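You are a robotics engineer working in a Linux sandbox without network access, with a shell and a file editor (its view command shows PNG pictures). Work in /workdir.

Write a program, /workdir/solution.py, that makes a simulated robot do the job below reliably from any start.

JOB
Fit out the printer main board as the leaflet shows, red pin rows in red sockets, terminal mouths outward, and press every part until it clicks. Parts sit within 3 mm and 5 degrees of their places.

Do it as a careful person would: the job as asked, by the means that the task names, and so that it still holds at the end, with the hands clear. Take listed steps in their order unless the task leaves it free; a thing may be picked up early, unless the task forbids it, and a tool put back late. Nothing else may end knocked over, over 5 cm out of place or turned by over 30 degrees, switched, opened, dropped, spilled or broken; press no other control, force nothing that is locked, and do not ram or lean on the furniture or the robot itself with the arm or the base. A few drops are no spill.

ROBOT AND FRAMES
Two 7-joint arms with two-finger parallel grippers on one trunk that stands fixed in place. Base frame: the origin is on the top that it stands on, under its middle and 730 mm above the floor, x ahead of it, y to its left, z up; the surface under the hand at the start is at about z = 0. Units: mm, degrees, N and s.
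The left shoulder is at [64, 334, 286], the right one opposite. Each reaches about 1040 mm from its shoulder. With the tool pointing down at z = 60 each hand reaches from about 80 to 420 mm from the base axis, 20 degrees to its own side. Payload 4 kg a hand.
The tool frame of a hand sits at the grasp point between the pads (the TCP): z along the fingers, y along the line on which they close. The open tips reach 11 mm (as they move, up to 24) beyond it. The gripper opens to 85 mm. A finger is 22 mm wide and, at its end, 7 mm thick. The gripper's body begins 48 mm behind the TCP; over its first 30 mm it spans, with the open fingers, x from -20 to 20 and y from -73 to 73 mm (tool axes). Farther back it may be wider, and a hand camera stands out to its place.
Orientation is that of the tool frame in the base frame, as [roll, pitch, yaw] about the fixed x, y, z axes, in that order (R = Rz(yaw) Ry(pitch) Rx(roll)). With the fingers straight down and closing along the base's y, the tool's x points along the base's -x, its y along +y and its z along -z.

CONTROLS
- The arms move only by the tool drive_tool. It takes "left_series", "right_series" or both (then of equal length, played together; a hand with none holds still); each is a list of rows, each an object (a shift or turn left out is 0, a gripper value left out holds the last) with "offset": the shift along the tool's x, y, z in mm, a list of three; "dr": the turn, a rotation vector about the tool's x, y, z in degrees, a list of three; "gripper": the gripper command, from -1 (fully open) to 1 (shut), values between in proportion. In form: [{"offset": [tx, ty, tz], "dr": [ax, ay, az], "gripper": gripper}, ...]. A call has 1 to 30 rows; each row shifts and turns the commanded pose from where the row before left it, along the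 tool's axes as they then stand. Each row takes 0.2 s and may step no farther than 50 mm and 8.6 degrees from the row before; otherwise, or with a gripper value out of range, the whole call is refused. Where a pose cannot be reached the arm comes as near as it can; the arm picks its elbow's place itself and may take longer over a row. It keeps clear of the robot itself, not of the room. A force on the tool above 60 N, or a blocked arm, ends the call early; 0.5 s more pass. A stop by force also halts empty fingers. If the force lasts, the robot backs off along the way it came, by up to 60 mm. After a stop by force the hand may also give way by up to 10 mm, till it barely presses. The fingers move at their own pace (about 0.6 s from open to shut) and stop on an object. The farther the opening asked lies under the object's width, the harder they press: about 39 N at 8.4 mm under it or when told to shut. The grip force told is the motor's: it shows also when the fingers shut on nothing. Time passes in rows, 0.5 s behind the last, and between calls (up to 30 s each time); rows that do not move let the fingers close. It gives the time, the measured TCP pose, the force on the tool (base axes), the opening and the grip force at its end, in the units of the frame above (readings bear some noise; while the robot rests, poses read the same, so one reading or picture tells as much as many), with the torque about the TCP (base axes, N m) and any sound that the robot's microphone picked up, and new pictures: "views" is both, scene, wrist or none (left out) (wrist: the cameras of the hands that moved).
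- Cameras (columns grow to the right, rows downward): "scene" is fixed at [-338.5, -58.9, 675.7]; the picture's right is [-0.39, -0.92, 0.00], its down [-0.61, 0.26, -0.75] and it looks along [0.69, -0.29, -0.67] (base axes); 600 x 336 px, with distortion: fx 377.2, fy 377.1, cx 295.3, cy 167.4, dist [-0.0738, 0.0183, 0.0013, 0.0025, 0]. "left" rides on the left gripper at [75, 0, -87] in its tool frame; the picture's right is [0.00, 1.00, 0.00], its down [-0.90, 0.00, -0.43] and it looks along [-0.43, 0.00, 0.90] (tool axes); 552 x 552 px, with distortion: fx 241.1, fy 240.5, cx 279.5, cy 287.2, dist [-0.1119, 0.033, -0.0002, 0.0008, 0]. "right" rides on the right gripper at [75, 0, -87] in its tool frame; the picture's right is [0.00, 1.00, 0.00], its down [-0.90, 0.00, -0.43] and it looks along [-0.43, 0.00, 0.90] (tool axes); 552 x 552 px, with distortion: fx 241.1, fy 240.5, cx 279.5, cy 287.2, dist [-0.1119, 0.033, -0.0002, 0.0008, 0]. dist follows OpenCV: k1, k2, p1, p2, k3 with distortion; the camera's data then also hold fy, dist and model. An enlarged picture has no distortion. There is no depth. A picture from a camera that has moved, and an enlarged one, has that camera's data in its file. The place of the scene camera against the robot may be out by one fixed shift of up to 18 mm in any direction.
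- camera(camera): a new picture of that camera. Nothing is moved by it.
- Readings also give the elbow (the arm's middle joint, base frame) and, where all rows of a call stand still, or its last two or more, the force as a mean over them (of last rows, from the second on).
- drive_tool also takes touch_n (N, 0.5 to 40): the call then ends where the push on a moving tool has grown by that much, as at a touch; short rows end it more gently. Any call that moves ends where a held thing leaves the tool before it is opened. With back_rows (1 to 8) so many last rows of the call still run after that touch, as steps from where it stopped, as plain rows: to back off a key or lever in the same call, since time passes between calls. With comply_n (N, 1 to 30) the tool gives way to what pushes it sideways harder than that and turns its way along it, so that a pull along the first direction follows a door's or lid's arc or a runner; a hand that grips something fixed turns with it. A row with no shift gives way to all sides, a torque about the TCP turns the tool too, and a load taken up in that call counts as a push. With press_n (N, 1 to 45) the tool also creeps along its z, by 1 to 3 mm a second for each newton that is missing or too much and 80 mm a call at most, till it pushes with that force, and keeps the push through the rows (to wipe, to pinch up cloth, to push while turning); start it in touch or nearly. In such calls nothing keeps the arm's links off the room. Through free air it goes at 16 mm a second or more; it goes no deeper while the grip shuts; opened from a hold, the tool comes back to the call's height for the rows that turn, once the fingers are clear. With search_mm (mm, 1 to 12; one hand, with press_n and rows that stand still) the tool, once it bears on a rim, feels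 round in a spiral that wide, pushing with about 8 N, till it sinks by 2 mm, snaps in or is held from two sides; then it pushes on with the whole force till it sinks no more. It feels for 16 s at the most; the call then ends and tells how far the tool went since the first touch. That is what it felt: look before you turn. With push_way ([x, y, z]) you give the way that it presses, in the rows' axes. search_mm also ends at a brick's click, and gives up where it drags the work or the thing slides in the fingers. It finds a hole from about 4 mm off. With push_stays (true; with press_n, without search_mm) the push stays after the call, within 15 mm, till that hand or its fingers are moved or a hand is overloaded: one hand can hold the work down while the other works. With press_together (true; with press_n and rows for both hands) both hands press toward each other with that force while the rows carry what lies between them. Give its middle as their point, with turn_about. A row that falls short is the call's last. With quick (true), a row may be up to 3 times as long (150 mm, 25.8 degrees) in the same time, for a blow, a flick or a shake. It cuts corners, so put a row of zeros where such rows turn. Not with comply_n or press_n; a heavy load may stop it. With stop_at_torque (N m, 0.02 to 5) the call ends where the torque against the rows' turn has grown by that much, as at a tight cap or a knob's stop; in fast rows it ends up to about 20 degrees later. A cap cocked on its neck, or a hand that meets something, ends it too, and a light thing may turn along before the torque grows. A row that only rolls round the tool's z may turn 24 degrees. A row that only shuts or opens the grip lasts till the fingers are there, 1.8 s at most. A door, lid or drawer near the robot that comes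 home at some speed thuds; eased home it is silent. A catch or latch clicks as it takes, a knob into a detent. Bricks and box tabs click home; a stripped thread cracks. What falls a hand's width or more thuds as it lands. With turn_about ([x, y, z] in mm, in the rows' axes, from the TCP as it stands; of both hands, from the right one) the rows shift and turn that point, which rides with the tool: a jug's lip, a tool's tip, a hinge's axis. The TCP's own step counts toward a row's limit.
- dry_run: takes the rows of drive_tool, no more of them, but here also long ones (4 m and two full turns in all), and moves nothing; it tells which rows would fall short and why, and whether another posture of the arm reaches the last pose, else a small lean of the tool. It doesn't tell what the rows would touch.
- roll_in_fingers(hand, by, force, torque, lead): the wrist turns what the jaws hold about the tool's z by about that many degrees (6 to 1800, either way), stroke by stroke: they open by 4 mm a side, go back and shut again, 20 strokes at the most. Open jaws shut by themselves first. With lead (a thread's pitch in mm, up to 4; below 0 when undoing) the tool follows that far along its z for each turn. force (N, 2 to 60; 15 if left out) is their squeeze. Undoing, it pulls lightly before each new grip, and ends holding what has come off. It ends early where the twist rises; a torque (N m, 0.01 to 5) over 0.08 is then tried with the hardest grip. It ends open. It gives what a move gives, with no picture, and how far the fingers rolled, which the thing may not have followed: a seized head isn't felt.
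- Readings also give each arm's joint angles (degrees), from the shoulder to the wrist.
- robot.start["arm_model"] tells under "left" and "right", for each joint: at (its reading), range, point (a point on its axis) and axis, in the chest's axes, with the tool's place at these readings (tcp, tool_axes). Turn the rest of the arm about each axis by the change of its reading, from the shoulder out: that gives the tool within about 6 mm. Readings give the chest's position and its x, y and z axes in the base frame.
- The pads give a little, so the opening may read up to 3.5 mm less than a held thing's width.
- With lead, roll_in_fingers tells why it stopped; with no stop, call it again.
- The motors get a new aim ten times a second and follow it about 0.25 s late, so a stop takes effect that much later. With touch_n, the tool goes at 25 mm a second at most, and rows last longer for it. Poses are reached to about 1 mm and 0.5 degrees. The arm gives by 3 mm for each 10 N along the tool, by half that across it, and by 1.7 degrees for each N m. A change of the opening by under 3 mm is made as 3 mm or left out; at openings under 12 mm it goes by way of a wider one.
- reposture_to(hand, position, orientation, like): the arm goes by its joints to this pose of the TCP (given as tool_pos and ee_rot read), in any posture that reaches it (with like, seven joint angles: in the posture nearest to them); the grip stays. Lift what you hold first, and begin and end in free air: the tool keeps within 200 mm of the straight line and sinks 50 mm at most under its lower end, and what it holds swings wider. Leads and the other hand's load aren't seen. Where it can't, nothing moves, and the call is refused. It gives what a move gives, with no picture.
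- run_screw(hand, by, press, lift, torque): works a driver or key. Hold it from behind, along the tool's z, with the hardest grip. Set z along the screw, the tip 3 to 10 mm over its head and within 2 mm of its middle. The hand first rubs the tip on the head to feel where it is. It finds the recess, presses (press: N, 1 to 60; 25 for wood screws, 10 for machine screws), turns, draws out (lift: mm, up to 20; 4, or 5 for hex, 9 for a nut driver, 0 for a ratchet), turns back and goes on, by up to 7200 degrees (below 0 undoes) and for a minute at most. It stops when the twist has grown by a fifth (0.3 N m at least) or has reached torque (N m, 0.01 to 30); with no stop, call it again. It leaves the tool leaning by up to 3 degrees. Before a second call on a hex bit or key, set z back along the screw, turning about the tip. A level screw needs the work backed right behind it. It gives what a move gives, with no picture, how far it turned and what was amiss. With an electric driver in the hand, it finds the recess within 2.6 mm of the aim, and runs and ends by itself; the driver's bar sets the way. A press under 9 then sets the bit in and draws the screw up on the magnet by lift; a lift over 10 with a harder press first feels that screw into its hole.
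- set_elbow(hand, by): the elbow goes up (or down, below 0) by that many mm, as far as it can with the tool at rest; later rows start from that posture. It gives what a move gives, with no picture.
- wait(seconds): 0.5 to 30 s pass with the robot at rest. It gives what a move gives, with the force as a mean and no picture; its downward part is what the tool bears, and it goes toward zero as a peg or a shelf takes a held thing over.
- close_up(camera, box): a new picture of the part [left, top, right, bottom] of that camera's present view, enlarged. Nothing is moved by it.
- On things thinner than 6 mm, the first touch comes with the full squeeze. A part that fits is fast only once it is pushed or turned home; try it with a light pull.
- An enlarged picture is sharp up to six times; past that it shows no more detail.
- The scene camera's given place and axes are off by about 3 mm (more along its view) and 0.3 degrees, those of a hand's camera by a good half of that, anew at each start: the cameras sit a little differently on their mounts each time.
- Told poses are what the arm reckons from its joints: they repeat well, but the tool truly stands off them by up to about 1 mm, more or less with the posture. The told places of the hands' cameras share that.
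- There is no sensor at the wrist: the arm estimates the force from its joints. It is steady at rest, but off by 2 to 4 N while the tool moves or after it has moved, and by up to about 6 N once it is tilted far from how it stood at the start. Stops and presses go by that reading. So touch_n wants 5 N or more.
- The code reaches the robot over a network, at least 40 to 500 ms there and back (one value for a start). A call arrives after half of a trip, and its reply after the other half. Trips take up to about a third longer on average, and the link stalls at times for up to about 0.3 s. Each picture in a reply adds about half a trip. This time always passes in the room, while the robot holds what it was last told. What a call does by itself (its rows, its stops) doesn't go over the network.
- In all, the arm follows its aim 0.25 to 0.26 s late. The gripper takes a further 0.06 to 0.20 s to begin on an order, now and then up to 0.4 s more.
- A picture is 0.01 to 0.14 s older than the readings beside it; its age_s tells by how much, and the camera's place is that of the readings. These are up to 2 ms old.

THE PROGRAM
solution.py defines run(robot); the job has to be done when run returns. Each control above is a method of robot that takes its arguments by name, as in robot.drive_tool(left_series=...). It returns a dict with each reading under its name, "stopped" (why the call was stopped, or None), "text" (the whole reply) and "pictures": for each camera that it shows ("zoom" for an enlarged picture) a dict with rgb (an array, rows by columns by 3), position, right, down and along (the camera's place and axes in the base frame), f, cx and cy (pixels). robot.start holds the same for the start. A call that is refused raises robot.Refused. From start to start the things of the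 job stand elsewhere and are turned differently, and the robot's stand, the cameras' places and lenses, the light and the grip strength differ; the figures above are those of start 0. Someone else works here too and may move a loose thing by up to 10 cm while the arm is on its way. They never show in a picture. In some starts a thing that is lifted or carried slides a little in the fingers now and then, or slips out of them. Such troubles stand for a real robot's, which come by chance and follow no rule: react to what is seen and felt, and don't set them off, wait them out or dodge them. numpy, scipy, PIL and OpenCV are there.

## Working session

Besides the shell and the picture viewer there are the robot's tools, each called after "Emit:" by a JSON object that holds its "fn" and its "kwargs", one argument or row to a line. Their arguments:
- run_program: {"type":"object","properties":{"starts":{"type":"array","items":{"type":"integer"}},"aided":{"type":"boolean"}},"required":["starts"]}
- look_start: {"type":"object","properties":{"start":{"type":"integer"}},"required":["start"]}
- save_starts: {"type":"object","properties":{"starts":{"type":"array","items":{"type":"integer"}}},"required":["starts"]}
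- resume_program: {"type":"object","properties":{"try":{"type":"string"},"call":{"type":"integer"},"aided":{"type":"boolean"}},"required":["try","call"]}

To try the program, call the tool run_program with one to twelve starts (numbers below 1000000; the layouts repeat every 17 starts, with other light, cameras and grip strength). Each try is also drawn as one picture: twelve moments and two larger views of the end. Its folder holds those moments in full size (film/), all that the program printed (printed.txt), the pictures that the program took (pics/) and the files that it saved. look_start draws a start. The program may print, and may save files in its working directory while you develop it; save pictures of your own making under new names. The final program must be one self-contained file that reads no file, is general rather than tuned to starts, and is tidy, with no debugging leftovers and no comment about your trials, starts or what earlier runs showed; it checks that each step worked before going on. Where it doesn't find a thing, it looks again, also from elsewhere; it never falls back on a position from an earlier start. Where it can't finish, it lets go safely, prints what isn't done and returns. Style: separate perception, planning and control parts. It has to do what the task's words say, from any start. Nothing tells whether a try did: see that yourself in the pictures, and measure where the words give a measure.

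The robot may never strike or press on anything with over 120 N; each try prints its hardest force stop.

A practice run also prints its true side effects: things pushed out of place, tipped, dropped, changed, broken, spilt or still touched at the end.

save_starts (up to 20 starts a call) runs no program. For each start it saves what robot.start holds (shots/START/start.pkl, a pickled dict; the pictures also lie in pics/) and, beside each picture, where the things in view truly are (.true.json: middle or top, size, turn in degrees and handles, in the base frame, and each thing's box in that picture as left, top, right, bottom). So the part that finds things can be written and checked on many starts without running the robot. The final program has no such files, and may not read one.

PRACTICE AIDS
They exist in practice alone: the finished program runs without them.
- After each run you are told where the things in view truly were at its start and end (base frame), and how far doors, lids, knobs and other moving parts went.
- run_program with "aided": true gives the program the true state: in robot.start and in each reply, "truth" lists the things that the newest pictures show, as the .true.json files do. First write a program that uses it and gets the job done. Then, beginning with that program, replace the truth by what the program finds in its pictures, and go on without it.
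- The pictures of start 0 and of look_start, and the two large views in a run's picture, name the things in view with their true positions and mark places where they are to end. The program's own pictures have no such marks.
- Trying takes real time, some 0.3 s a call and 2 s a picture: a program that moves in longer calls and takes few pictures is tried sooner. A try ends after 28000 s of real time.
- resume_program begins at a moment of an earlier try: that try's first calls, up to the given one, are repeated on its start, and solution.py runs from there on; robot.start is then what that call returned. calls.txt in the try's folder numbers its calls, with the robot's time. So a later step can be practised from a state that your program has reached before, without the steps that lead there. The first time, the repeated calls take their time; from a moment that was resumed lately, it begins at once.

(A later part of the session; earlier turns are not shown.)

```bash
cd /workdir && cat src/50_grips.py src/70_scout.py src/80_handler.py
```

```text
# ======================================================================
# Planning: grips
# ======================================================================

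SIDE_GAP = 3.0          # between each pad and the part, on the way in and out
HAND_CORE = Boxes.spanning([(-5, 5, -20, 20, -15, 10)] * 2 + [(-25, 25, -45, 45, -60, -25), (-45, 45, -45, 45, -260, -80)])


class Grips:
    """The ways in which the pads can take a kind of part.

    For each: the part's pose in the tool frame, the opening in the grip and on the way in, a cost that grows as the
    pads hold less surely, the tool's slant from the part's axis, and a family of grips that differ only by a shift.
    """

    def __init__(self, kind):
        rows = [self.from_side(kind, closing, angle) for closing in (X, Y) for angle in np.arange(-172.5, 181, 7.5)]
        rows = [(frame(turn(Z, roll)) @ holds, *rest) for holds, *rest in rows for roll in (0, 180)]
        self.holds, self.widths, self.openings, self.costs, self.slants = map(np.concatenate, zip(*rows))
        self.families = np.repeat(np.arange(len(rows)), [len(row[0]) for row in rows])
        self.tools = np.linalg.inv(self.holds)

    @staticmethod
    def from_side(kind, closing, angle):
        """The grips that close along one of the part's axes and come from one direction."""
        across, corners, cell = np.cross(closing, Z), kind.solid.corners(), max(0.5, kind.shape.radius / 80)
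        a, z = np.meshgrid(*(np.arange((corners @ way).min() + cell / 2, (corners @ way).max(), cell) for way in (across, Z)))
        cells = a.reshape(-1, 1) * across + z.reshape(-1, 1) * Z
        thickness, firm = (np.max((boxes.distances(cells) == 0) * 2 * (boxes.half @ closing), axis=1)
                           for boxes in (kind.solid, kind.body))
        ahead = turn(closing, angle) @ -Z
        side = np.cross(closing, ahead)
        s, t = cells @ side, cells @ ahead
        first, last = t[thickness > 0].min(), t[thickness > 0].max()
        middles, tips = np.arange(-26, 27, 2.0), np.arange(first + 2, min(last + 2, first + 26), 1.0)

        def under_pad(weights, margin):
            return (weights * (np.abs(s - middles[:, None]) < PAD_HALF_WIDTH + margin)) @ (t[:, None] < tips + margin)

        width, patch, lever = np.zeros((3, len(middles), len(tips)))
        for level in np.unique(thickness[thickness > 0]):
            met, face = under_pad(1.0 * (thickness == level), 1.7) > 0, 1.0 * (firm > level - 0.5)
            count = under_pad(face, -1)
            width[met], patch[met] = level, count[met] * cell ** 2
            lever[met] = (under_pad(face * (cells @ across), -1) / np.maximum(count, 1))[met]
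        i, j = np.nonzero((patch > 5) & (width < FULL_OPENING - 10))
        holds = np.tile(frame(np.stack([side, closing, ahead])), (len(i), 1, 1))
        holds[:, 0, 3], holds[:, 2, 3] = -middles[i], tip_reach(width[i, j]) - tips[j]
        centring = (middles[i] - kind.shape.middle @ side) / PAD_HALF_WIDTH
        costs = 25 / patch[i, j] + (lever[i, j] / 5) ** 2 + 0.5 * centring ** 2
        return holds, width[i, j], np.full(len(i), thickness.max() + 2 * SIDE_GAP), costs, np.full(len(i), abs(angle))

    def hand(self, grip, picking):
        """The room that the hand takes as it closes on the part, or as it lets go of it."""
        return hand_boxes(self.widths[grip], self.openings[grip] if picking else self.widths[grip] + 2 * SIDE_GAP)

    def by_width(self, which):
        """Masks that split some grips into groups of one width, each with one of its grips."""
        widths, first = np.unique(self.widths[which], return_index=True)
        return [(self.widths[which] == width, which[i]) for width, i in zip(widths, first)]

    def heights(self, which, ups):
        """For some grips and upward ways in the part's frame, how far above the part's origin each box of the hand is."""
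        result = np.zeros((len(which), len(hand_boxes(0))))
        for some, grip in self.by_width(which):
            holds, boxes = self.holds[which[some]], self.hand(grip, False)
            up = (holds[:, :3, :3] @ np.broadcast_to(ups, (len(which), 3))[some, :, None])[..., 0]
            result[some] = up @ boxes.middle.T - np.abs(up) @ boxes.half.T - np.sum(up * holds[:, :3, 3], axis=1)[:, None]
        return result

    def crowding(self, which, pose, obstacles, picking, way=Z):
        """For some grips on the part at a pose, a cost for the hand's nearness to things on its way in or out."""
        costs = np.zeros(len(which))
        near = obstacles[obstacles.distances(pose[:3, 3])[0] < 330]
        for group, grip in self.by_width(which):
            boxes = self.hand(grip, picking)
            for height in (0, 12, 30):
                some = np.nonzero(group & np.isfinite(costs))[0]
                room = boxes.at(moved(pose, height * way) @ self.tools[which[some]]).clearances(near, 6)
                costs[some] = np.maximum(costs[some], crowding_cost(room.reshape(len(some), len(boxes))))
        return costs

    def best_of_families(self, which, costs, count):
        """The places in a selection of grips of the few cheapest ones in each family, the cheapest first."""
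        order = np.lexsort((costs, self.families[which]))
        families = self.families[which[order]]
        order = order[(np.arange(len(order)) - np.searchsorted(families, families) < count) & np.isfinite(costs[order])]
        return order[np.argsort(costs[order])]


def lean_cost(uprightness):
    """A cost for the tool's lean, from its cosine."""
    return (np.degrees(np.arccos(np.clip(uprightness, -1, 1))) / 58) ** 6


def crowding_cost(room):
    """From the room that each box of a hand has (pads first), a cost, which is endless if they would touch."""
    pads, rest = room[:, :2].min(axis=1), room[:, 2:].min(axis=1)
    return np.where((pads > 0.3) & (rest > 1.5), 0.8 / np.maximum(pads + 0.5, 0.1) + 2.5 / np.maximum(rest, 0.1), np.inf)


grips_of = functools.cache(Grips)


@functools.cache
def seat_grips(seat, pose_index):
    """The grips whose pads stay clear of the bare carrier when a part is in a seat, and their costs."""
    grips, pose = grips_of(seat.kind), seat.poses[pose_index]
    which = np.nonzero(grips.slants <= seat.slant)[0]
    solid = seat.carrier.solid.grown(0.8) + Boxes.spanning([(-200, 200, -200, 200, -20, 0)])
    room = np.full((len(which), 3), 6.0)
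    for some, grip in grips.by_width(which):
        room[some, :2] = grips.hand(grip, False)[:2].at(pose @ grips.tools[which[some]]).clearances(solid, 6).reshape(-1, 2)
    costs = crowding_cost(room) + (grips.slants[which] / 16) ** 2 + 0.5 * (grips.slants[which] > 0)
    return which[np.isfinite(costs)], costs[np.isfinite(costs)]


# ======================================================================
# Planning: transfers
# ======================================================================

class Stop:
    """A tool pose at which a part is taken or left, and the pose and posture above it that it is reached from."""

    def __init__(self, tool, hover, posture, cost):
        self.tool, self.hover, self.posture, self.cost = tool, hover, posture, cost


class Transfer:
    """One arm takes a part in one grip and leaves it at a goal pose: on a level, or in a seat."""

    def __init__(self, arm, part, grip, pick, put, goal, cost, seat=None):
        grips = grips_of(part.kind)
        self.arm, self.part, self.pick, self.put, self.goal, self.seat = arm, part, pick, put, goal, seat
        self.hold, self.width, self.opening = grips.holds[grip], grips.widths[grip], grips.openings[grip]
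        self.cost = cost + 0.4 * (pick.cost + put.cost) + np.abs(pick.posture - put.posture).max() / 4


class Planner:
    """Finds the next transfer that brings a part nearer to its seat."""

    def __init__(self, crew):
        self.crew, self.world = crew, crew.world

    def obstacles(self, *without):
        return sum((arm.reach.base for arm in self.crew.arms.values()), self.world.obstacles(*without))

    def stop(self, arm, T, boxes, *without, way=Z, near=None):
        """How an arm, with boxes that ride with its tool, comes to the pose T along a way; None if it can't."""
        obstacles = self.crew.obstacles(arm, *without)
        postures, _ = arm.reach.postures(T, obstacles, near)
        if not len(postures):
            return None
        all_round = self.crew.obstacles(arm) + self.world.unexplored
        for height in range(20, 121, 10):
            raised = boxes.at(moved(T, height * way))
            if raised.clearances(obstacles + arm.reach.base, 5).min() < 1.5:
                return None
            if raised.clearances(all_round, 15).min() > TRAVEL_MARGIN + 2:
                break
        else:
            return None
        for q, cost in zip(postures[:4], arm.reach.strain(postures[:4])):
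            for share in (0.5, 1):
                q = None if q is None else arm.reach.follow(q, moved(T, share * height * way))
            if q is not None and arm.reach.slack(q[None], all_round)[0] > 0:
                return Stop(T, moved(T, height * way), q, cost)
        return None

    def pick_stop(self, arm, part, grip):
        grips = grips_of(part.kind)
        return self.stop(arm, part.pose @ grips.tools[grip], grips.hand(grip, True), part)

    def put_stop(self, arm, part, grip, goal, pick, way=Z):
        grips = grips_of(part.kind)
        boxes = grips.hand(grip, False) + part.kind.solid.at(grips.holds[grip])
        return self.stop(arm, goal @ grips.tools[grip], boxes, part, way=way, near=pick.posture)

    def pick_costs(self, part, which, extra):
        """The most promising of some grips for taking a part, with their costs; extra costs are added."""
        grips, up, corners = grips_of(part.kind), part.pose[2, :3], part.solid.corners()
        room = grips.heights(which, up) + part.pose[2, 3]
        room[:, :2] -= self.world.level_under(corners).min()
        costs = grips.costs[which] + extra + lean_cost(-grips.tools[which, :3, 2] @ up)
        few = grips.best_of_families(which, costs + crowding_cost(room), 40)
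        costs = costs[few] + grips.crowding(which[few], part.pose, self.obstacles(part), True)
        return which[few][np.isfinite(costs)], costs[np.isfinite(costs)]

    def into_seat(self, part, seat):
        """The best transfer of a part straight into a seat."""
        grips, carrier, options = grips_of(part.kind), self.world.the(seat.carrier), []
        for index, pose in enumerate(seat.poses):
            goal = carrier.pose @ pose
            which, costs = self.pick_costs(part, *seat_grips(seat, index))
            totals = costs + grips.crowding(which, goal, self.obstacles(part, carrier), False, goal[:3, 2])
            totals += grips.crowding(which, goal, carrier.solid, False, goal[:3, 2]) / 4
            options += [(totals[i], which[i], goal) for i in grips.best_of_families(which, totals, 1)]
        best = None
        for cost, grip, goal in sorted(options, key=lambda option: option[0]):
            if best and cost > best.cost:
                break
            for arm in self.crew.arms.values():
                pick = self.pick_stop(arm, part, grip)
                put = pick and self.put_stop(arm, part, grip, goal, pick, goal[:3, 2])
                if put:
                    best = cheaper(best, Transfer(arm, part, grip, pick, put, goal, cost, seat))
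        return best

    def free_spots(self, part, arms):
        """Places on the work board to set a part down, where one of some arms takes it with ease, and their costs."""
        board, (length, width, height) = self.world.the(WORK_BOARD), WORK_BOARD_SIZE
        spots = apply(board.pose, [(x, y, height) for x in np.arange(-length / 2 + 30, length / 2 - 29, 20)
                                   for y in np.arange(-width / 2 + 30, width / 2 - 29, 20)])
        others = self.world.solids(part, board) + board.solid[1:]
        room = others.distances(spots).min(axis=1) - min(part.kind.shape.radius, 30)
        spots, costs = spots[room > 12], 30 / np.minimum(room[room > 12], 45)
        for i, spot in enumerate(spots):
            T = frame(pointing_down(225), spot + 35 * Z)
            strains = [arm.reach.postures(T, self.world.room)[1] for arm in arms]
            costs[i] += min([0.5 * strain[0] for strain in strains if len(strain)], default=np.inf)
            costs[i] += 60 / max(self.world.leaflet.distances(spot + 150 * Z).min() - 60, 1)
            costs[i] += np.linalg.norm(spot - part.middle) / 400
        order = np.argsort(costs)[:min(40, np.isfinite(costs).sum())]
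        return spots[order], costs[order]

    def levelling_grips(self, part, rests):
        """Grips in which a part can be taken and set down on one of some sides: cost, grip and the part's upward way."""
        grips, options = grips_of(part.kind), []
        every, corners, ahead = np.arange(len(grips.costs)), part.kind.solid.corners(), grips.tools[:, :3, 2]
        for rest, tip in itertools.product(rests, (0, 4, 8)):
            ups = unit(rest - np.tan(np.radians(tip)) * unit(ahead - np.outer(ahead @ rest, rest)))
            room = grips.heights(every, ups) - (ups @ corners.T).min(axis=1)[:, None]
            room[:, :2] -= 1
            extra = crowding_cost(np.minimum(room, 8)) + lean_cost(-np.sum(ahead * ups, axis=1)) + (tip / 7) ** 2
            which, costs = self.pick_costs(part, every, extra)
            options += [(costs[i], which[i], ups[which[i]]) for i in grips.best_of_families(which, costs, 1)]
        return sorted(options, key=lambda option: option[0])

    def level_goals(self, part, up, spots):
        """The poses of a part with one way up at each of some spots, at every turn."""
        goals = np.array([frame(R @ aligning(up, Z)) for R in UPRIGHT[::5]] * len(spots))
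        goals[:, :3, 3] = np.repeat(spots, len(goals) // len(spots), axis=0) - (part.kind.solid.corners() @ up).min() * Z
        goals[:, :2, 3] -= (goals[:, :3, :3] @ part.kind.shape.middle)[:, :2]
        return goals

    def awkwardness(self, arm, tools, boxes, part):
        """A rough cost for each of many tool poses: how near things are, and how far the arm has to stretch."""
        room = boxes.at(tools).clearances(self.obstacles(part), 12).reshape(len(tools), -1)
        wrists = tools[:, :3, 3] - tools[:, :3, 2] * arm.reach.kin.hand
        return crowding_cost(room) + ((np.linalg.norm(wrists - arm.reach.kin.shoulder, axis=1) - 480) / 200) ** 4

    def onto_level(self, part, rests, next_arms, leads_on=None):
        """The best transfer that leaves a part on one of some sides, where one of some arms can go on with it."""
        grips, (spots, spot_costs), found = grips_of(part.kind), self.free_spots(part, next_arms), []
        for cost, grip, up in self.levelling_grips(part, rests) if len(spots) else ():
            if len(found) > 5 or found and cost + spot_costs[0] > min(transfer.cost for transfer in found):
                break
            picks = [(arm, self.pick_stop(arm, part, grip)) for arm in self.crew.arms.values()]
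            if not any(pick for _, pick in picks):
                continue
            goals = self.level_goals(part, up, spots)
            costs = np.repeat(spot_costs, len(goals) // len(spots))
            if abs(up[2]) < 0.5:
                slanted = [goals @ shift(z=part.kind.shape.high[2] - 5) @ frame(aligning(Z, -unit(up) - Z), 20 * unit(up + Z))]
                costs = costs + np.min([self.awkwardness(arm, slanted[0], HAND_CORE, part) for arm in next_arms], axis=0)
            for arm, pick in picks:
                if not pick:
                    continue
                boxes = grips.hand(grip, False)
                totals = costs + self.awkwardness(arm, goals @ grips.tools[grip], boxes, part)
                for i in np.argsort(totals)[:12]:
                    put = np.isfinite(totals[i]) and self.put_stop(arm, part, grip, goals[i], pick)
                    if put:
                        found.append(Transfer(arm, part, grip, pick, put, goals[i], cost + totals[i]))
        for transfer in sorted(found, key=lambda transfer: transfer.cost)[:8]:
            with self.world.supposing(part, self.world.settled(part.kind, laid_flat(part.kind, transfer.goal))):
                if leads_on is None or leads_on():
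                    return transfer
        return None

    def inserters(self, seat):
        """The arms that reach a seat best."""
        grips, goal = grips_of(seat.kind), self.world.the(seat.carrier).pose @ seat.poses[0]
        least = 37 if seat.slant > 45 else 0
        which = np.nonzero((grips.slants >= least) & (grips.slants <= seat.slant))[0]
        which = which[grips.best_of_families(which, grips.costs[which], 1)]
        costs = {arm: min(min(arm.reach.postures(goal @ grips.tools[grip], self.crew.obstacles(arm))[1], default=np.inf)
                          + ((grips.slants[grip] - least) / 9) ** 2 for grip in which) for arm in self.crew.arms.values()}
        return [arm for arm, cost in costs.items() if cost <= min(costs.values()) + 1]

    def next_transfer(self, seat):
        """The transfer to make next for a seat, or None."""
        kind, arms, both = seat.kind, self.inserters(seat), list(self.crew.arms.values())
        sides = [rest for rest in kind.rests if abs(rest[2]) < 0.5]
        ready = [Z] if any(rest[2] > 0.99 for rest in kind.rests) else sides

        def inserted(part):
            return self.into_seat(part, seat)

        def readied(part):
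            return self.onto_level(part, ready, arms, lambda: inserted(part))

        def turned_over(part):
            return self.onto_level(part, sides, both, lambda: readied(part)) if sides else None

        def brought_out(part):
            return self.onto_level(part, kind.rests, both)

        def freed(part):
            near = [thing for thing in self.world.loose() if thing is not part and thing.kind is not BRIDGE
                    and np.linalg.norm(thing.middle - part.middle) < 80]
            near.sort(key=lambda thing: np.linalg.norm(thing.middle - part.middle))
            return next(filter(None, (self.onto_level(thing, thing.kind.rests, both) for thing in near)), None)

        parts = [part for part in self.world.loose() if part.kind is kind]
        for plan in (inserted, readied, turned_over, brought_out, freed):
            found = functools.reduce(cheaper, map(plan, parts), None)
            if found:
                return found
        return None


def cheaper(a, b):
    return b if a is None or b and b.cost < a.cost else a


# ======================================================================
# Control: looking for things
# ======================================================================

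class Scout:
    """Takes the cameras round and keeps the world up to date."""

    def __init__(self, crew):
        self.crew, self.world = crew, crew.world

    def from_station(self, hand, station, targets, radius):
        arm = self.crew.arms[hand]
        T = frame(pointing_down(225), on_bench(*station, SURVEY_HEIGHT + 10))
        postures, _ = arm.reach.postures(T, self.crew.obstacles(arm) + self.world.unexplored, arm.posture)
        if not len(postures):
            raise Setback("no posture for a view from above")
        self.crew.travel(arm, postures[0])
        return [self.crew.picture(arm, on_bench(*target), radius) for target in targets]

    def overview(self):
        """Pictures of the whole bench from above, in which the leaflet and the work board are found."""
        views = self.from_station("right", (540, -10), [(540, -40, 10), (330, -40, 10)], 220)
        pair = [self.from_station("left", station, [(380, 220, 100)], 290)[0] for station in ((360, 100), (250, 70))]
        views += self.from_station("left", (190, -10), [(150, -40, 10), (380, -40, 10)], 220)
        leaflet, agreement = find_leaflet(pair)
        work_board, share = find_work_board(views)
        if agreement < 0.3 or share < 0.2:
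            raise Setback("the leaflet or the work board does not show")
        self.world.leaflet = leaflet_boxes(leaflet)
        self.world.put(self.world.the(WORK_BOARD) or Thing(WORK_BOARD, work_board), work_board)
        return views

    def leads(self, views):
        known = cell_boxes() + self.world.leaflet + self.world.solids(self.world.the(WORK_BOARD)).grown(3)
        return [lead for view in views for lead in find_leads(view, known)]

    def calibrate(self, arm, place):
        """Find the main board near a place, and from it how the arm's camera sits on its mount."""
        views, arm.mount_error = [], np.eye(4)
        for distance, slant in ((220, 25), (260, 35), (190, 40), (220, 10), (200, 30), (240, 20)):
            views.append(self.crew.look(place, 95, distance, views, [arm], slant))
            if len(views) >= 4:
                error, fit = calibrate(views, recognise(BOARD, views, place).pose)
                if fit.support > 0.33:
                    arm.mount_error = error
                    self.world.put(self.world.the(BOARD) or Thing(BOARD, fit.pose), self.world.settled(BOARD, fit.pose))
                    return
        raise Setback("the main board is not where it seemed to be")

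    def begin(self):
        """Get to know the bench and both cameras."""
        for arm in self.crew.arms.values():
            self.crew.rise(arm)
        place = reddest_place(self.leads(self.overview()))
        if place is None:
            raise Setback("the main board does not show")
        self.world.unexplored = Boxes.spanning([(-900, 900, -900, 900, 0, 75)])
        self.calibrate(self.crew.arms["left"], place)
        self.world.unexplored = Boxes.spanning([(-900, 900, -900, 900, 0, LOOSE_THINGS_TOP)])
        self.calibrate(self.crew.arms["right"], self.world.the(BOARD).middle - 10 * Z)

    def examine(self, place, kinds, views=()):
        """Look closely at a place, and note the thing of one of these kinds that is there, if any."""
        views, large = list(views), BRIDGE in kinds
        while len(views) < 4:
            views.append(self.crew.look(place, 105 if large else 38, 220 if large else 165, views))
            if len(views) < 2:
                continue
            others = self.world.solids(self.world.the(WORK_BOARD))
            best = max((recognise(kind, views, place, others) for kind in kinds), key=lambda sighting: sighting.merit)
            if best.credible and (best.clear or len(views) == 4):
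                thing = Thing(best.kind, best.pose)
                thing.views = views
                self.world.put(thing, self.world.settled(best.kind, best.pose))
                return thing
            if best.match < 0.45 or best.support < 0.07 * len(views):
                break
            place = apply(best.pose, best.kind.shape.middle)
        return None

    def follow_leads(self, views):
        """Examine what shows in some views until no part is missing."""
        def kinds_for(lead):
            return [kind for kind in CUES[lead.colour]
                    if kind in self.world.missing() and (kind is BRIDGE) == (lead.colour == ORANGE and lead.area > 900)]

        in_vain = []
        while self.world.missing():
            leads = [lead for lead in self.leads(views) if kinds_for(lead)
                     and all(old.colour != lead.colour or np.linalg.norm(old.place - lead.place) > 12 for old in in_vain)]
            if not leads:
                return
            lead = min(leads, key=lambda lead: (sum(old.colour == lead.colour for old in in_vain),
                                                list(CUES).index(lead.colour), -lead.strength))
            try:
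                found = self.examine(lead.place, kinds_for(lead))
            except Setback:
                found = None
            if not found:
                in_vain.append(lead)


# ======================================================================
# Control: handling one part
# ======================================================================

GUARD = 9.0             # newtons that end a move which should touch nothing
TOUCH = 6.0             # newtons that tell a touch


def along_axes(R, weight):
    """A pose's weight, given along some axes, in the base frame."""
    both = np.kron(np.eye(2), R)
    return both @ weight @ both.T


class Handler:
    """Carries out transfers, and checks each of their steps."""

    def __init__(self, crew):
        self.crew, self.world = crew, crew.world

    def sight(self, thing, T, view, weight, reaches):
        """A thing as one view shows it, if it is near the pose T."""
        others = self.world.solids(thing, self.world.the(WORK_BOARD))
        others = others[others.distances(apply(T, thing.kind.shape.middle))[0] < thing.kind.shape.radius + 60]
        fit = Fit(thing.kind.shape, T, [view], reaches, others, (T, weight))
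        return Sighting(thing.kind, fit, [Evidence(view, thing.kind.shape, apply(T, thing.kind.shape.middle))], others)

    def confirm(self, thing, view):
        """Refresh the pose of a thing that lies still."""
        seen = self.sight(thing, thing.pose, view, weight_of((2, 2, 0.6), (1, 1, 4)), (2.5, 1.5, 0.8, 0.4))
        if not seen.as_expected:
            raise Setback(f"the {thing.kind.name} is not where it was")
        self.world.put(thing, seen.pose)

    def measure_hold(self, arm, view):
        """Refresh the pose in which the fingers hold their part."""
        weight = along_axes(view.tool[:3, :3], weight_of((1.5, 0.5, 0.8), (1, 5, 1)))
        seen = self.sight(arm.held, view.tool @ arm.grasp, view, weight, (2, 1.2, 0.7, 0.4))
        if not seen.as_expected:
            raise Setback(f"the {arm.held.kind.name} is not in the fingers as it should be")
        arm.hold, arm.held.pose = inverse(view.tool) @ seen.pose, seen.pose

    def take(self, transfer):
        arm, part = transfer.arm, transfer.part
        arm.set_opening(transfer.opening)
        self.crew.travel(arm, transfer.pick.posture)
        self.confirm(part, self.crew.picture(arm, part.middle, part.kind.shape.radius + 14))
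        tool = part.pose @ inverse(transfer.hold)
        hover = moved(tool, transfer.pick.hover[:3, 3] - transfer.pick.tool[:3, 3])
        arm.slide(hover)
        arm.slide(tool, 5, touch_n=GUARD)
        arm.set_opening(0)
        hold = inverse(arm.pose) @ part.pose
        arm.held = part
        arm.hold = arm.grasp = frame(aligning(hold[:3, :3] @ transfer.hold[1, :3], Y) @ hold[:3, :3], hold[:3, 3] * (1, 0, 1))
        arm.slide(hover, 10)
        if abs(arm.opening - transfer.width + 1) > 3:
            raise Setback(f"the fingers did not close on the {part.kind.name}")
        self.measure_hold(arm, self.crew.picture(arm, apply(arm.pose @ arm.hold, part.kind.shape.middle), part.kind.shape.radius + 8))

    def release(self, arm, hover):
        part = arm.held
        part.pose = arm.pose @ arm.hold
        arm.set_opening(arm.opening + 2 * SIDE_GAP + 1)
        arm.held = None
        arm.slide(hover, 10)

    def set_down(self, transfer):
        arm, part = transfer.arm, transfer.part
        self.crew.travel(arm, transfer.put.posture)
        self.measure_hold(arm, self.crew.picture(arm, apply(arm.pose @ arm.hold, part.kind.shape.middle), part.kind.shape.radius + 8))
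        tool = transfer.goal @ inverse(arm.hold)
        hover = moved(tool, transfer.put.hover[:3, 3] - transfer.put.tool[:3, 3])
        arm.slide(hover)
        if not arm.slide(moved(tool, 4 * Z), 5, touch_n=GUARD):
            arm.slide(moved(tool, -5 * Z), 1, touch_n=TOUCH)
        self.release(arm, hover)
        middle = part.middle
        up = max((part.pose[:3, :3] @ rest for rest in part.kind.rests), key=lambda way: way[2])
        part.pose = self.world.settled(part.kind, frame(p=middle) @ frame(aligning(up, Z)) @ frame(p=-middle) @ part.pose)
        self.confirm(part, self.crew.picture(arm, part.middle, part.kind.shape.radius + 14))
```

```bash
cd /workdir && cat dev/log.py dev/t_plan.py dev/mkworld.py dev/fake.py dev/st.py dev/ed.py dev/build.py; cat solution.py; ls dev/worlds; grep -c "" dev/a.txt; grep -v "^R " dev/a.txt dev/b.txt
```

```text
"""dev logging helpers"""
import sys; sys.path.insert(0,'/workdir/dev')
import lib
from lib import *
import pickle,time
np.set_printoptions(precision=1,suppress=True,linewidth=170)
NAMES={'stepper driver':'stepper driver','radio module':'radio module','red fuse':'board fuse','yellow fuse':'board fuse','green terminal':'terminal block','orange terminal':'terminal block','fan bridge':'fan bridge','fan':'driver fan','main board':'printer main board','work board':'small work board'}
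class Tap:
    def __init__(s,link):
        s.link=link; s.truth=link.robot.start.get('truth') or []; s.n=0; call=link.call
        def call2(c,**k):
            r=call(c,**k); s.n+=1
            if r.get('truth'): s.truth=r['truth']
            return r
        link.call=call2
    def err(s,kind,T):
        m=apply(T,kind.shape.middle); c=[t for t in s.truth if t['name']==NAMES[kind.name]]
        if not c: return 'no truth'
        t=min(c,key=lambda t:np.linalg.norm(m-t['centre']))
        return 'err %s tilt %.0f/%d'%(m-t['centre'],np.degrees(np.arccos(np.clip(T[2,2],-1,1))),t['tilt'])
def bench(p): return apply(inverse(BENCH),p).round()
class Trace:
    """writes every call to trace.txt"""
    def __init__(s,crew,name='trace.txt'):
        s.f=open(name,'w'); link=crew.link; call=link.call; s.n=0; s.crew=crew; s.t0=time.time(); s.texts=open('texts.txt','w')
        def call2(c,**k):
            r=call(c,**k); s.n+=1
            h=k.get('hand') or k.get('camera') or ('left' if 'left_series' in k else 'right')
            rows=k.get(h+'_series'); what=''
            if rows: what='%d rows %s g%s'%(len(rows),np.round(np.sum([x.get('offset',[0,0,0]) for x in rows],axis=0),2),[round(x['gripper'],2) for x in rows if 'gripper' in x])
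            opts={a:b for a,b in k.items() if a not in('left_series','right_series','hand','position','orientation','like','camera')}
            R=link.readings
            s.f.write('%d t%.1f r%.0f %s %s %s %s -> p%s F%s gap %.1f %s\n'%(s.n,R['t'],time.time()-s.t0,c[:9],h[0],what,opts or '',np.array(R[h+'_tool_pos']),np.array(R[h+'_contact_force']),R[h+'_finger_gap'],'' if c=='close_up' else r.get('stopped') or ''))
            extra={a:b for a,b in r.items() if not a.startswith(('left','right','chest')) and a not in('t','text','pictures','stopped','truth')}
            if extra: s.f.write('    %s\n'%extra)
            s.texts.write('--- %d\n%s\n'%(s.n,r['text'])); s.f.flush(); s.texts.flush()
            return r
        link.call=call2
    def say(s,*a): s.f.write('  # '+' '.join(str(x) for x in a)+'\n'); s.f.flush()
def pose6(T): return '%s %s'%(np.round(T[:3,3],2).tolist(),np.round(Rotation.from_matrix(T[:3,:3]).as_rotvec(degrees=True),1).tolist())
def restore(robot,s,run='013'):
    from st import state
    st,w=state(s,run); w.things+=[Thing(STAND,w.the(WORK_BOARD).pose@shift(*p,12)) for p in STAND_PLACES]
    c=Crew(robot,w)
    for h,a in c.arms.items(): a.mount_error,a.offsets=st['arms'][h]; a.aim=a.pose
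    return w,c
from st import *
from fake import Fake
import time
def world(s):
    out,leaf=pickle.load(open(f'/workdir/dev/worlds/{s}.pkl','rb')); w=World(); w.leaflet=leaf; w.unexplored=Boxes.spanning([(-900,900,-900,900,0,36)])
    for n,T in out:
        t=Thing(KINDS[n],T)
        if all(np.linalg.norm(t.middle-x.middle)>5 for x in w.all(t.kind)): w.things.append(t)
    return w
def lean(T): return np.degrees(np.arccos(min(1,-T[2,2])))*(1 if T[2,0]>0 else -1)
def desc(t):
    g=t.hold; return 't%.0f %s w%.0f s%.0f %.0f>%.0f %s c%.1f'%(np.degrees(np.arccos(np.clip(t.part.pose[2,2],-1,1))),t.arm.name[0],t.width,np.degrees(np.arccos(min(1,-g[2,2]))),lean(t.pick.tool),lean(t.put.tool),'seat' if t.seat else apply(inverse(BENCH),t.goal[:3,3])[:2].round().astype(int),t.cost)
def play(s,w,quiet=False):
    c=Crew(Fake(s),w); p=Planner(c); t00=time.time(); n=0; worst=0
    for seat in STEPS:
        out=[]; bad=False
        if not [x for x in w.loose() if x.kind is seat.kind]: continue
        for k in range(5):
            t0=time.time(); t=p.next_transfer(seat); worst=max(worst,time.time()-t0)
            if not t:
                bad=True; out.append('NONE '+str([(apply(inverse(BENCH),x.middle).round(),round(np.degrees(np.arccos(np.clip(x.pose[2,2],-1,1))))) for x in w.all(seat.kind) if not x.seat])); break
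            n+=1; bad|=t.cost>(17 if seat.slant>45 else 12)
            with w.supposing(t.part,shift(z=-500)):
                way=t.arm.reach.path(t.pick.posture,t.put.posture,c.obstacles(t.arm)+w.unexplored,hand_boxes(t.width)+t.part.kind.solid.at(t.hold))
            top=max(t.arm.reach.kin.forward(q)[2][0][2,3] for q in way) if way else -1; bad|=top<0 or top>220
            out.append(('' if t.part.kind is seat.kind else t.part.kind.name+' ')+desc(t)+' p%d/%.0f %.0fs'%(len(way or []),top,time.time()-t0))
            if t.seat is seat: t.part.pose=t.goal; t.part.seat=seat; break
            t.part.pose=w.settled(t.part.kind,laid_flat(t.part.kind,t.goal))
        if not quiet or bad or len(out)>2: print(s,seat.kind.name[:6],' | '.join(out),flush=True)
    print(s,'transfers',n,'time %.0f worst %.0f'%(time.time()-t00,worst),flush=True)
if __name__=='__main__':
    for s in sys.argv[1:]:
        if s!='q': play(int(s),world(s),'q' in sys.argv)
from st import *
cal={**pickle.load(open('/workdir/dev/cal_0.pkl','rb')),**pickle.load(open('/workdir/dev/cal_8.pkl','rb'))}
BY={'stepper driver':[DRIVER],'radio module':[RADIO],'board fuse':[RED_FUSE,YELLOW_FUSE],'terminal block':[GREEN_TERMINAL,ORANGE_TERMINAL],'fan bridge':[BRIDGE],'driver fan':[FAN]}
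for s in map(int,sys.argv[1:]):
    if s==9:
        st,w=state(9); out=[(t.kind.name,t.pose) for t in w.things]; leaf=w.leaflet
    else:
        D,tr=data(s); w=World()
        for vs in D.values():
            for v in vs: v.correct(cal[s,v.hand][0])
        leaf=leaflet_boxes(find_leaflet(D['leaf'])[0]); wb=find_work_board(D['survey'])[0]; w.things=[Thing(WORK_BOARD,wb)]
        out=[('work board',wb),('main board',w.settled(BOARD,cal[s,'right'][1]))]
        for tag,vs in D.items():
            if isinstance(tag,tuple) and tag[0] in BY:
                r=max((recognise(k,vs,np.array(tag[1])) for k in BY[tag[0]]),key=lambda x:x.merit)
                print('R',s,r.kind.name.replace(' ','_'),'%.2f %.2f %.1f'%(r.match,r.support,np.linalg.norm(apply(r.pose,r.kind.shape.middle)-tag[1])),tag[1])
                if r.credible: out.append((r.kind.name,w.settled(r.kind,r.pose)))
                else: print(s,tag,'not credible %.2f %.2f'%(r.match,r.support))
    pickle.dump((out,leaf),open(f'/workdir/dev/worlds/{s}.pkl','wb')); print(s,len(out),flush=True)
import sys; sys.path.insert(0,'/workdir/dev')
from lib import *
import pickle,json,glob
class Fake:
    """kinematic stand-in for dry checks"""
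    class Refused(Exception): pass
    def __init__(s,n):
        s.start=pickle.load(open(f'/workdir/shots/{n}/start.pkl','rb')); th={}
        for f in glob.glob(f'/workdir/shots/{n}/pics/*.true.json'):
            for t in json.load(open(f))['things']: th[t['name'],tuple(t['centre'])]=t
        s.start['truth']=list(th.values()); s.r={k:v for k,v in s.start.items() if k not in('pictures',)}; s.r.update(stopped=None,text='')
        s.reach={h:Reach(Kinematics(s.start['arm_model'][h],np.array(s.start['chest position']))) for h in HANDS}; s.n=0
    def set(s,h,q):
        T=s.reach[h].kin.forward(q)[2][0]; s.r[h+'_joint angles']=np.degrees(q); s.r[h+'_tool_pos']=T[:3,3]; s.r[h+'_ee_rot']=Rotation.from_matrix(T[:3,:3]).as_euler('xyz',degrees=True)
    def T(s,h): return frame(Rotation.from_euler('xyz',s.r[h+'_ee_rot'],degrees=True).as_matrix(),s.r[h+'_tool_pos'])
    def reposture_to(s,hand,position,orientation,like): s.n+=1; s.set(hand,np.radians(like)); return dict(s.r)
    def drive_tool(s,**k):
        for h in HANDS:
            for row in k.get(h+'_series',[]):
                if 'gripper' in row: s.r[h+'_finger_gap']=42.5*(1-row['gripper'])
                if 'offset' in row:
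                    T=s.T(h)@frame(Rotation.from_rotvec(row['dr'],degrees=True).as_matrix(),row['offset']); s.set(h,s.reach[h].follow(np.radians(s.r[h+'_joint angles']),T))
        return dict(s.r)
    def close_up(s,camera,box):
        C=s.T(camera)@CAMERA_MOUNT
        return {'text':'','pictures':{'zoom':dict(rgb=np.zeros((8,8,3),np.uint8),f=500,cx=4,cy=4,position=C[:3,3],right=C[:3,0],down=C[:3,1],along=C[:3,2])}}
from vw import *
KINDS={k.name:k for k in KIT+[BOARD,WORK_BOARD]}
def state(s,run='013'):
    st=pickle.load(open(f'/workdir/runs/{run}_start{s}/state.pkl','rb')); w=World(); w.leaflet=st['leaflet']; w.unexplored=Boxes.spanning([(-900,900,-900,900,0,36)])
    for n,T,vs in st['things']:
        t=Thing(KINDS[n],T); t.views=vs; w.things.append(t)
    return st,w
def sub(f,a,b):
    f='/workdir/src/'+f; s=open(f).read(); assert s.count(a)==1,(f,a[:60],s.count(a)); open(f,'w').write(s.replace(a,b))
def cut(f,a,b,new):
    """replace from a (incl) up to b (excl; None = end)"""
    f='/workdir/src/'+f; s=open(f).read(); assert s.count(a)==1,(f,a[:60],s.count(a)); i=s.index(a); j=len(s) if b is None else s.index(b,i+1)
    open(f,'w').write(s[:i]+new+s[j:])
import glob,sys
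src=''.join(open(f).read() for f in sorted(glob.glob('/workdir/src/*.py')))
open('/workdir/dev/lib.py','w').write(src)
if len(sys.argv)>1: open('/workdir/solution.py','w').write(src)
import sys; sys.path.insert(0,'/workdir/dev')
from log import *
from t_plan import desc
def run(robot):
    w,c=restore(robot,0); tr=Trace(c); tap=Tap(c.link); p=Planner(c); h=Handler(c); keep=[]
    sight=h.sight
    def sight2(thing,T,view,weight,reaches):
        r=sight(thing,T,view,weight,reaches); keep.append((tr.n,thing.kind.name,T,view,r.pose))
        tr.say('sight',thing.kind.name,'m %.2f s %.2f'%(r.match,r.support),'step',pose6(inverse(T)@r.pose),tap.err(thing.kind,r.pose)); r.match=r.support=1; return r
    h.sight=sight2
    for a in c.arms.values(): c.rise(a)
    board=w.the(BOARD)
    for k,(seat,off) in enumerate(((STEPS[0],0),(STEPS[1],2.2),(STEPS[5],0),(STEPS[6],0))):
      try:
        t=p.into_seat(w.the(seat.kind),seat,board,50) if seat.kind is not DRIVER else p.next_transfer(seat,board); tr.say(desc(t)); arm,part=t.arm,t.part
        h.take(t); tr.say('hold',pose6(arm.hold),'planned',pose6(t.hold))
        c.travel(arm,t.put.posture)
        local=inverse(board.pose)@t.goal
        def look(r):
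            part.pose=arm.pose@arm.hold
            v=c.picture(arm,(part.middle+apply(board.pose,local[:3,3]))/2,r); h.measure_hold(arm,v); h.confirm(board,v)
            tr.say('rel',pose6(inverse(board.pose@local)@part.pose),'hold',pose6(arm.hold))
        def tool(z,dx=0): return board.pose@local@shift(dx,0,z)@inverse(arm.hold)
        def rel(): tr.say('by reading',pose6(inverse(board.pose@local)@arm.pose@arm.hold))
        look(60)
        arm.slide(tool(seat.depth+12),10); arm.slide(tool(seat.depth+3),3,touch_n=GUARD); look(40)
        def settle(T):
            arm.slide(T,3); rel()
            for i in range(3):
                e=(T[:3,3]-arm.pose[:3,3])*(1,1,0)
                if np.linalg.norm(e)<0.35: break
                arm.slide(moved(arm.aim,0.7*e)); rel()
        settle(tool(seat.depth+3,off))
        arm.slide(moved(arm.aim,-(seat.depth+6)*Z),1,touch_n=TOUCH); rel(); look(40)
        if off:
            arm.slide(moved(arm.aim,3*Z),3); settle(tool(seat.depth+3,1.0))
            arm.slide(moved(arm.aim,-(seat.depth+6)*Z),1,touch_n=TOUCH); rel(); look(40)
        if k==0 or k==3:
          for i in range(9):
            arm.slide(moved(arm.aim,-2.5*Z),1.3); rel()
            if np.linalg.norm(arm.force)>42 or c.link.heard: break
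        elif k==1:
            arm.slide(moved(arm.aim,-25*Z),2,touch_n=40); rel()
        else:
            arm.drive([{}]*8,press_n=42); rel(); arm.aim=arm.pose
        tr.say('heard',c.link.heard); c.link.heard=[]
        look(40)
        arm.slide(moved(arm.pose,0*Z),3); rel()
        h.release(arm,moved(arm.pose,35*Z)); part.pose=board.pose@local; part.seat=seat
        v=c.picture(arm,part.middle,35); h.confirm(board,v); h.confirm(part,v); tr.say('final',pose6(inverse(board.pose@local)@part.pose))
      except Setback as e: print('setback',e); break
    for x in keep: x[3].__dict__.pop('smooth',None)
    pickle.dump(keep,open('keep.pkl','wb')); print(round(time.process_time()),time.time()-tr.t0)
0.pkl
1.pkl
10.pkl
11.pkl
12.pkl
13.pkl
14.pkl
15.pkl
16.pkl
2.pkl
3.pkl
4.pkl
5.pkl
6.pkl
7.pkl
8.pkl
9.pkl
217
dev/a.txt:0 14
dev/a.txt:1 14
dev/a.txt:2 14
dev/a.txt:3 17
dev/a.txt:4 ('stepper driver', (-17.0, -148.0, 12.0)) not credible 0.34 0.17
dev/a.txt:4 13
dev/a.txt:5 14
dev/a.txt:6 14
dev/a.txt:7 ('stepper driver', (16.0, -179.0, 7.0)) not credible 0.31 0.19
dev/a.txt:7 13
dev/a.txt:9 14
dev/a.txt:8 14
dev/a.txt:10 14
dev/a.txt:11 14
dev/a.txt:12 14
dev/a.txt:13 ('stepper driver', (60.0, -223.0, 11.0)) not credible 0.30 0.20
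dev/a.txt:13 13
dev/a.txt:14 ('radio module', (198.0, -136.0, 19.0)) not credible 0.23 0.00
dev/a.txt:14 13
dev/a.txt:15 14
dev/a.txt:16 ('radio module', (207.0, -177.0, 19.0)) not credible 0.22 0.00
dev/a.txt:16 13
dev/b.txt:8 14
dev/b.txt:10 14
dev/b.txt:11 14
dev/b.txt:12 14
dev/b.txt:13 ('stepper driver', (60.0, -223.0, 11.0)) not credible 0.37 0.15
dev/b.txt:13 13
dev/b.txt:14 ('radio module', (198.0, -136.0, 19.0)) not credible 0.23 0.00
dev/b.txt:14 ('stepper driver', (311.0, -72.0, 7.0)) not credible 0.63 0.28
dev/b.txt:14 12
dev/b.txt:15 14
dev/b.txt:16 ('radio module', (207.0, -177.0, 19.0)) not credible 0.24 0.00
dev/b.txt:16 13
```

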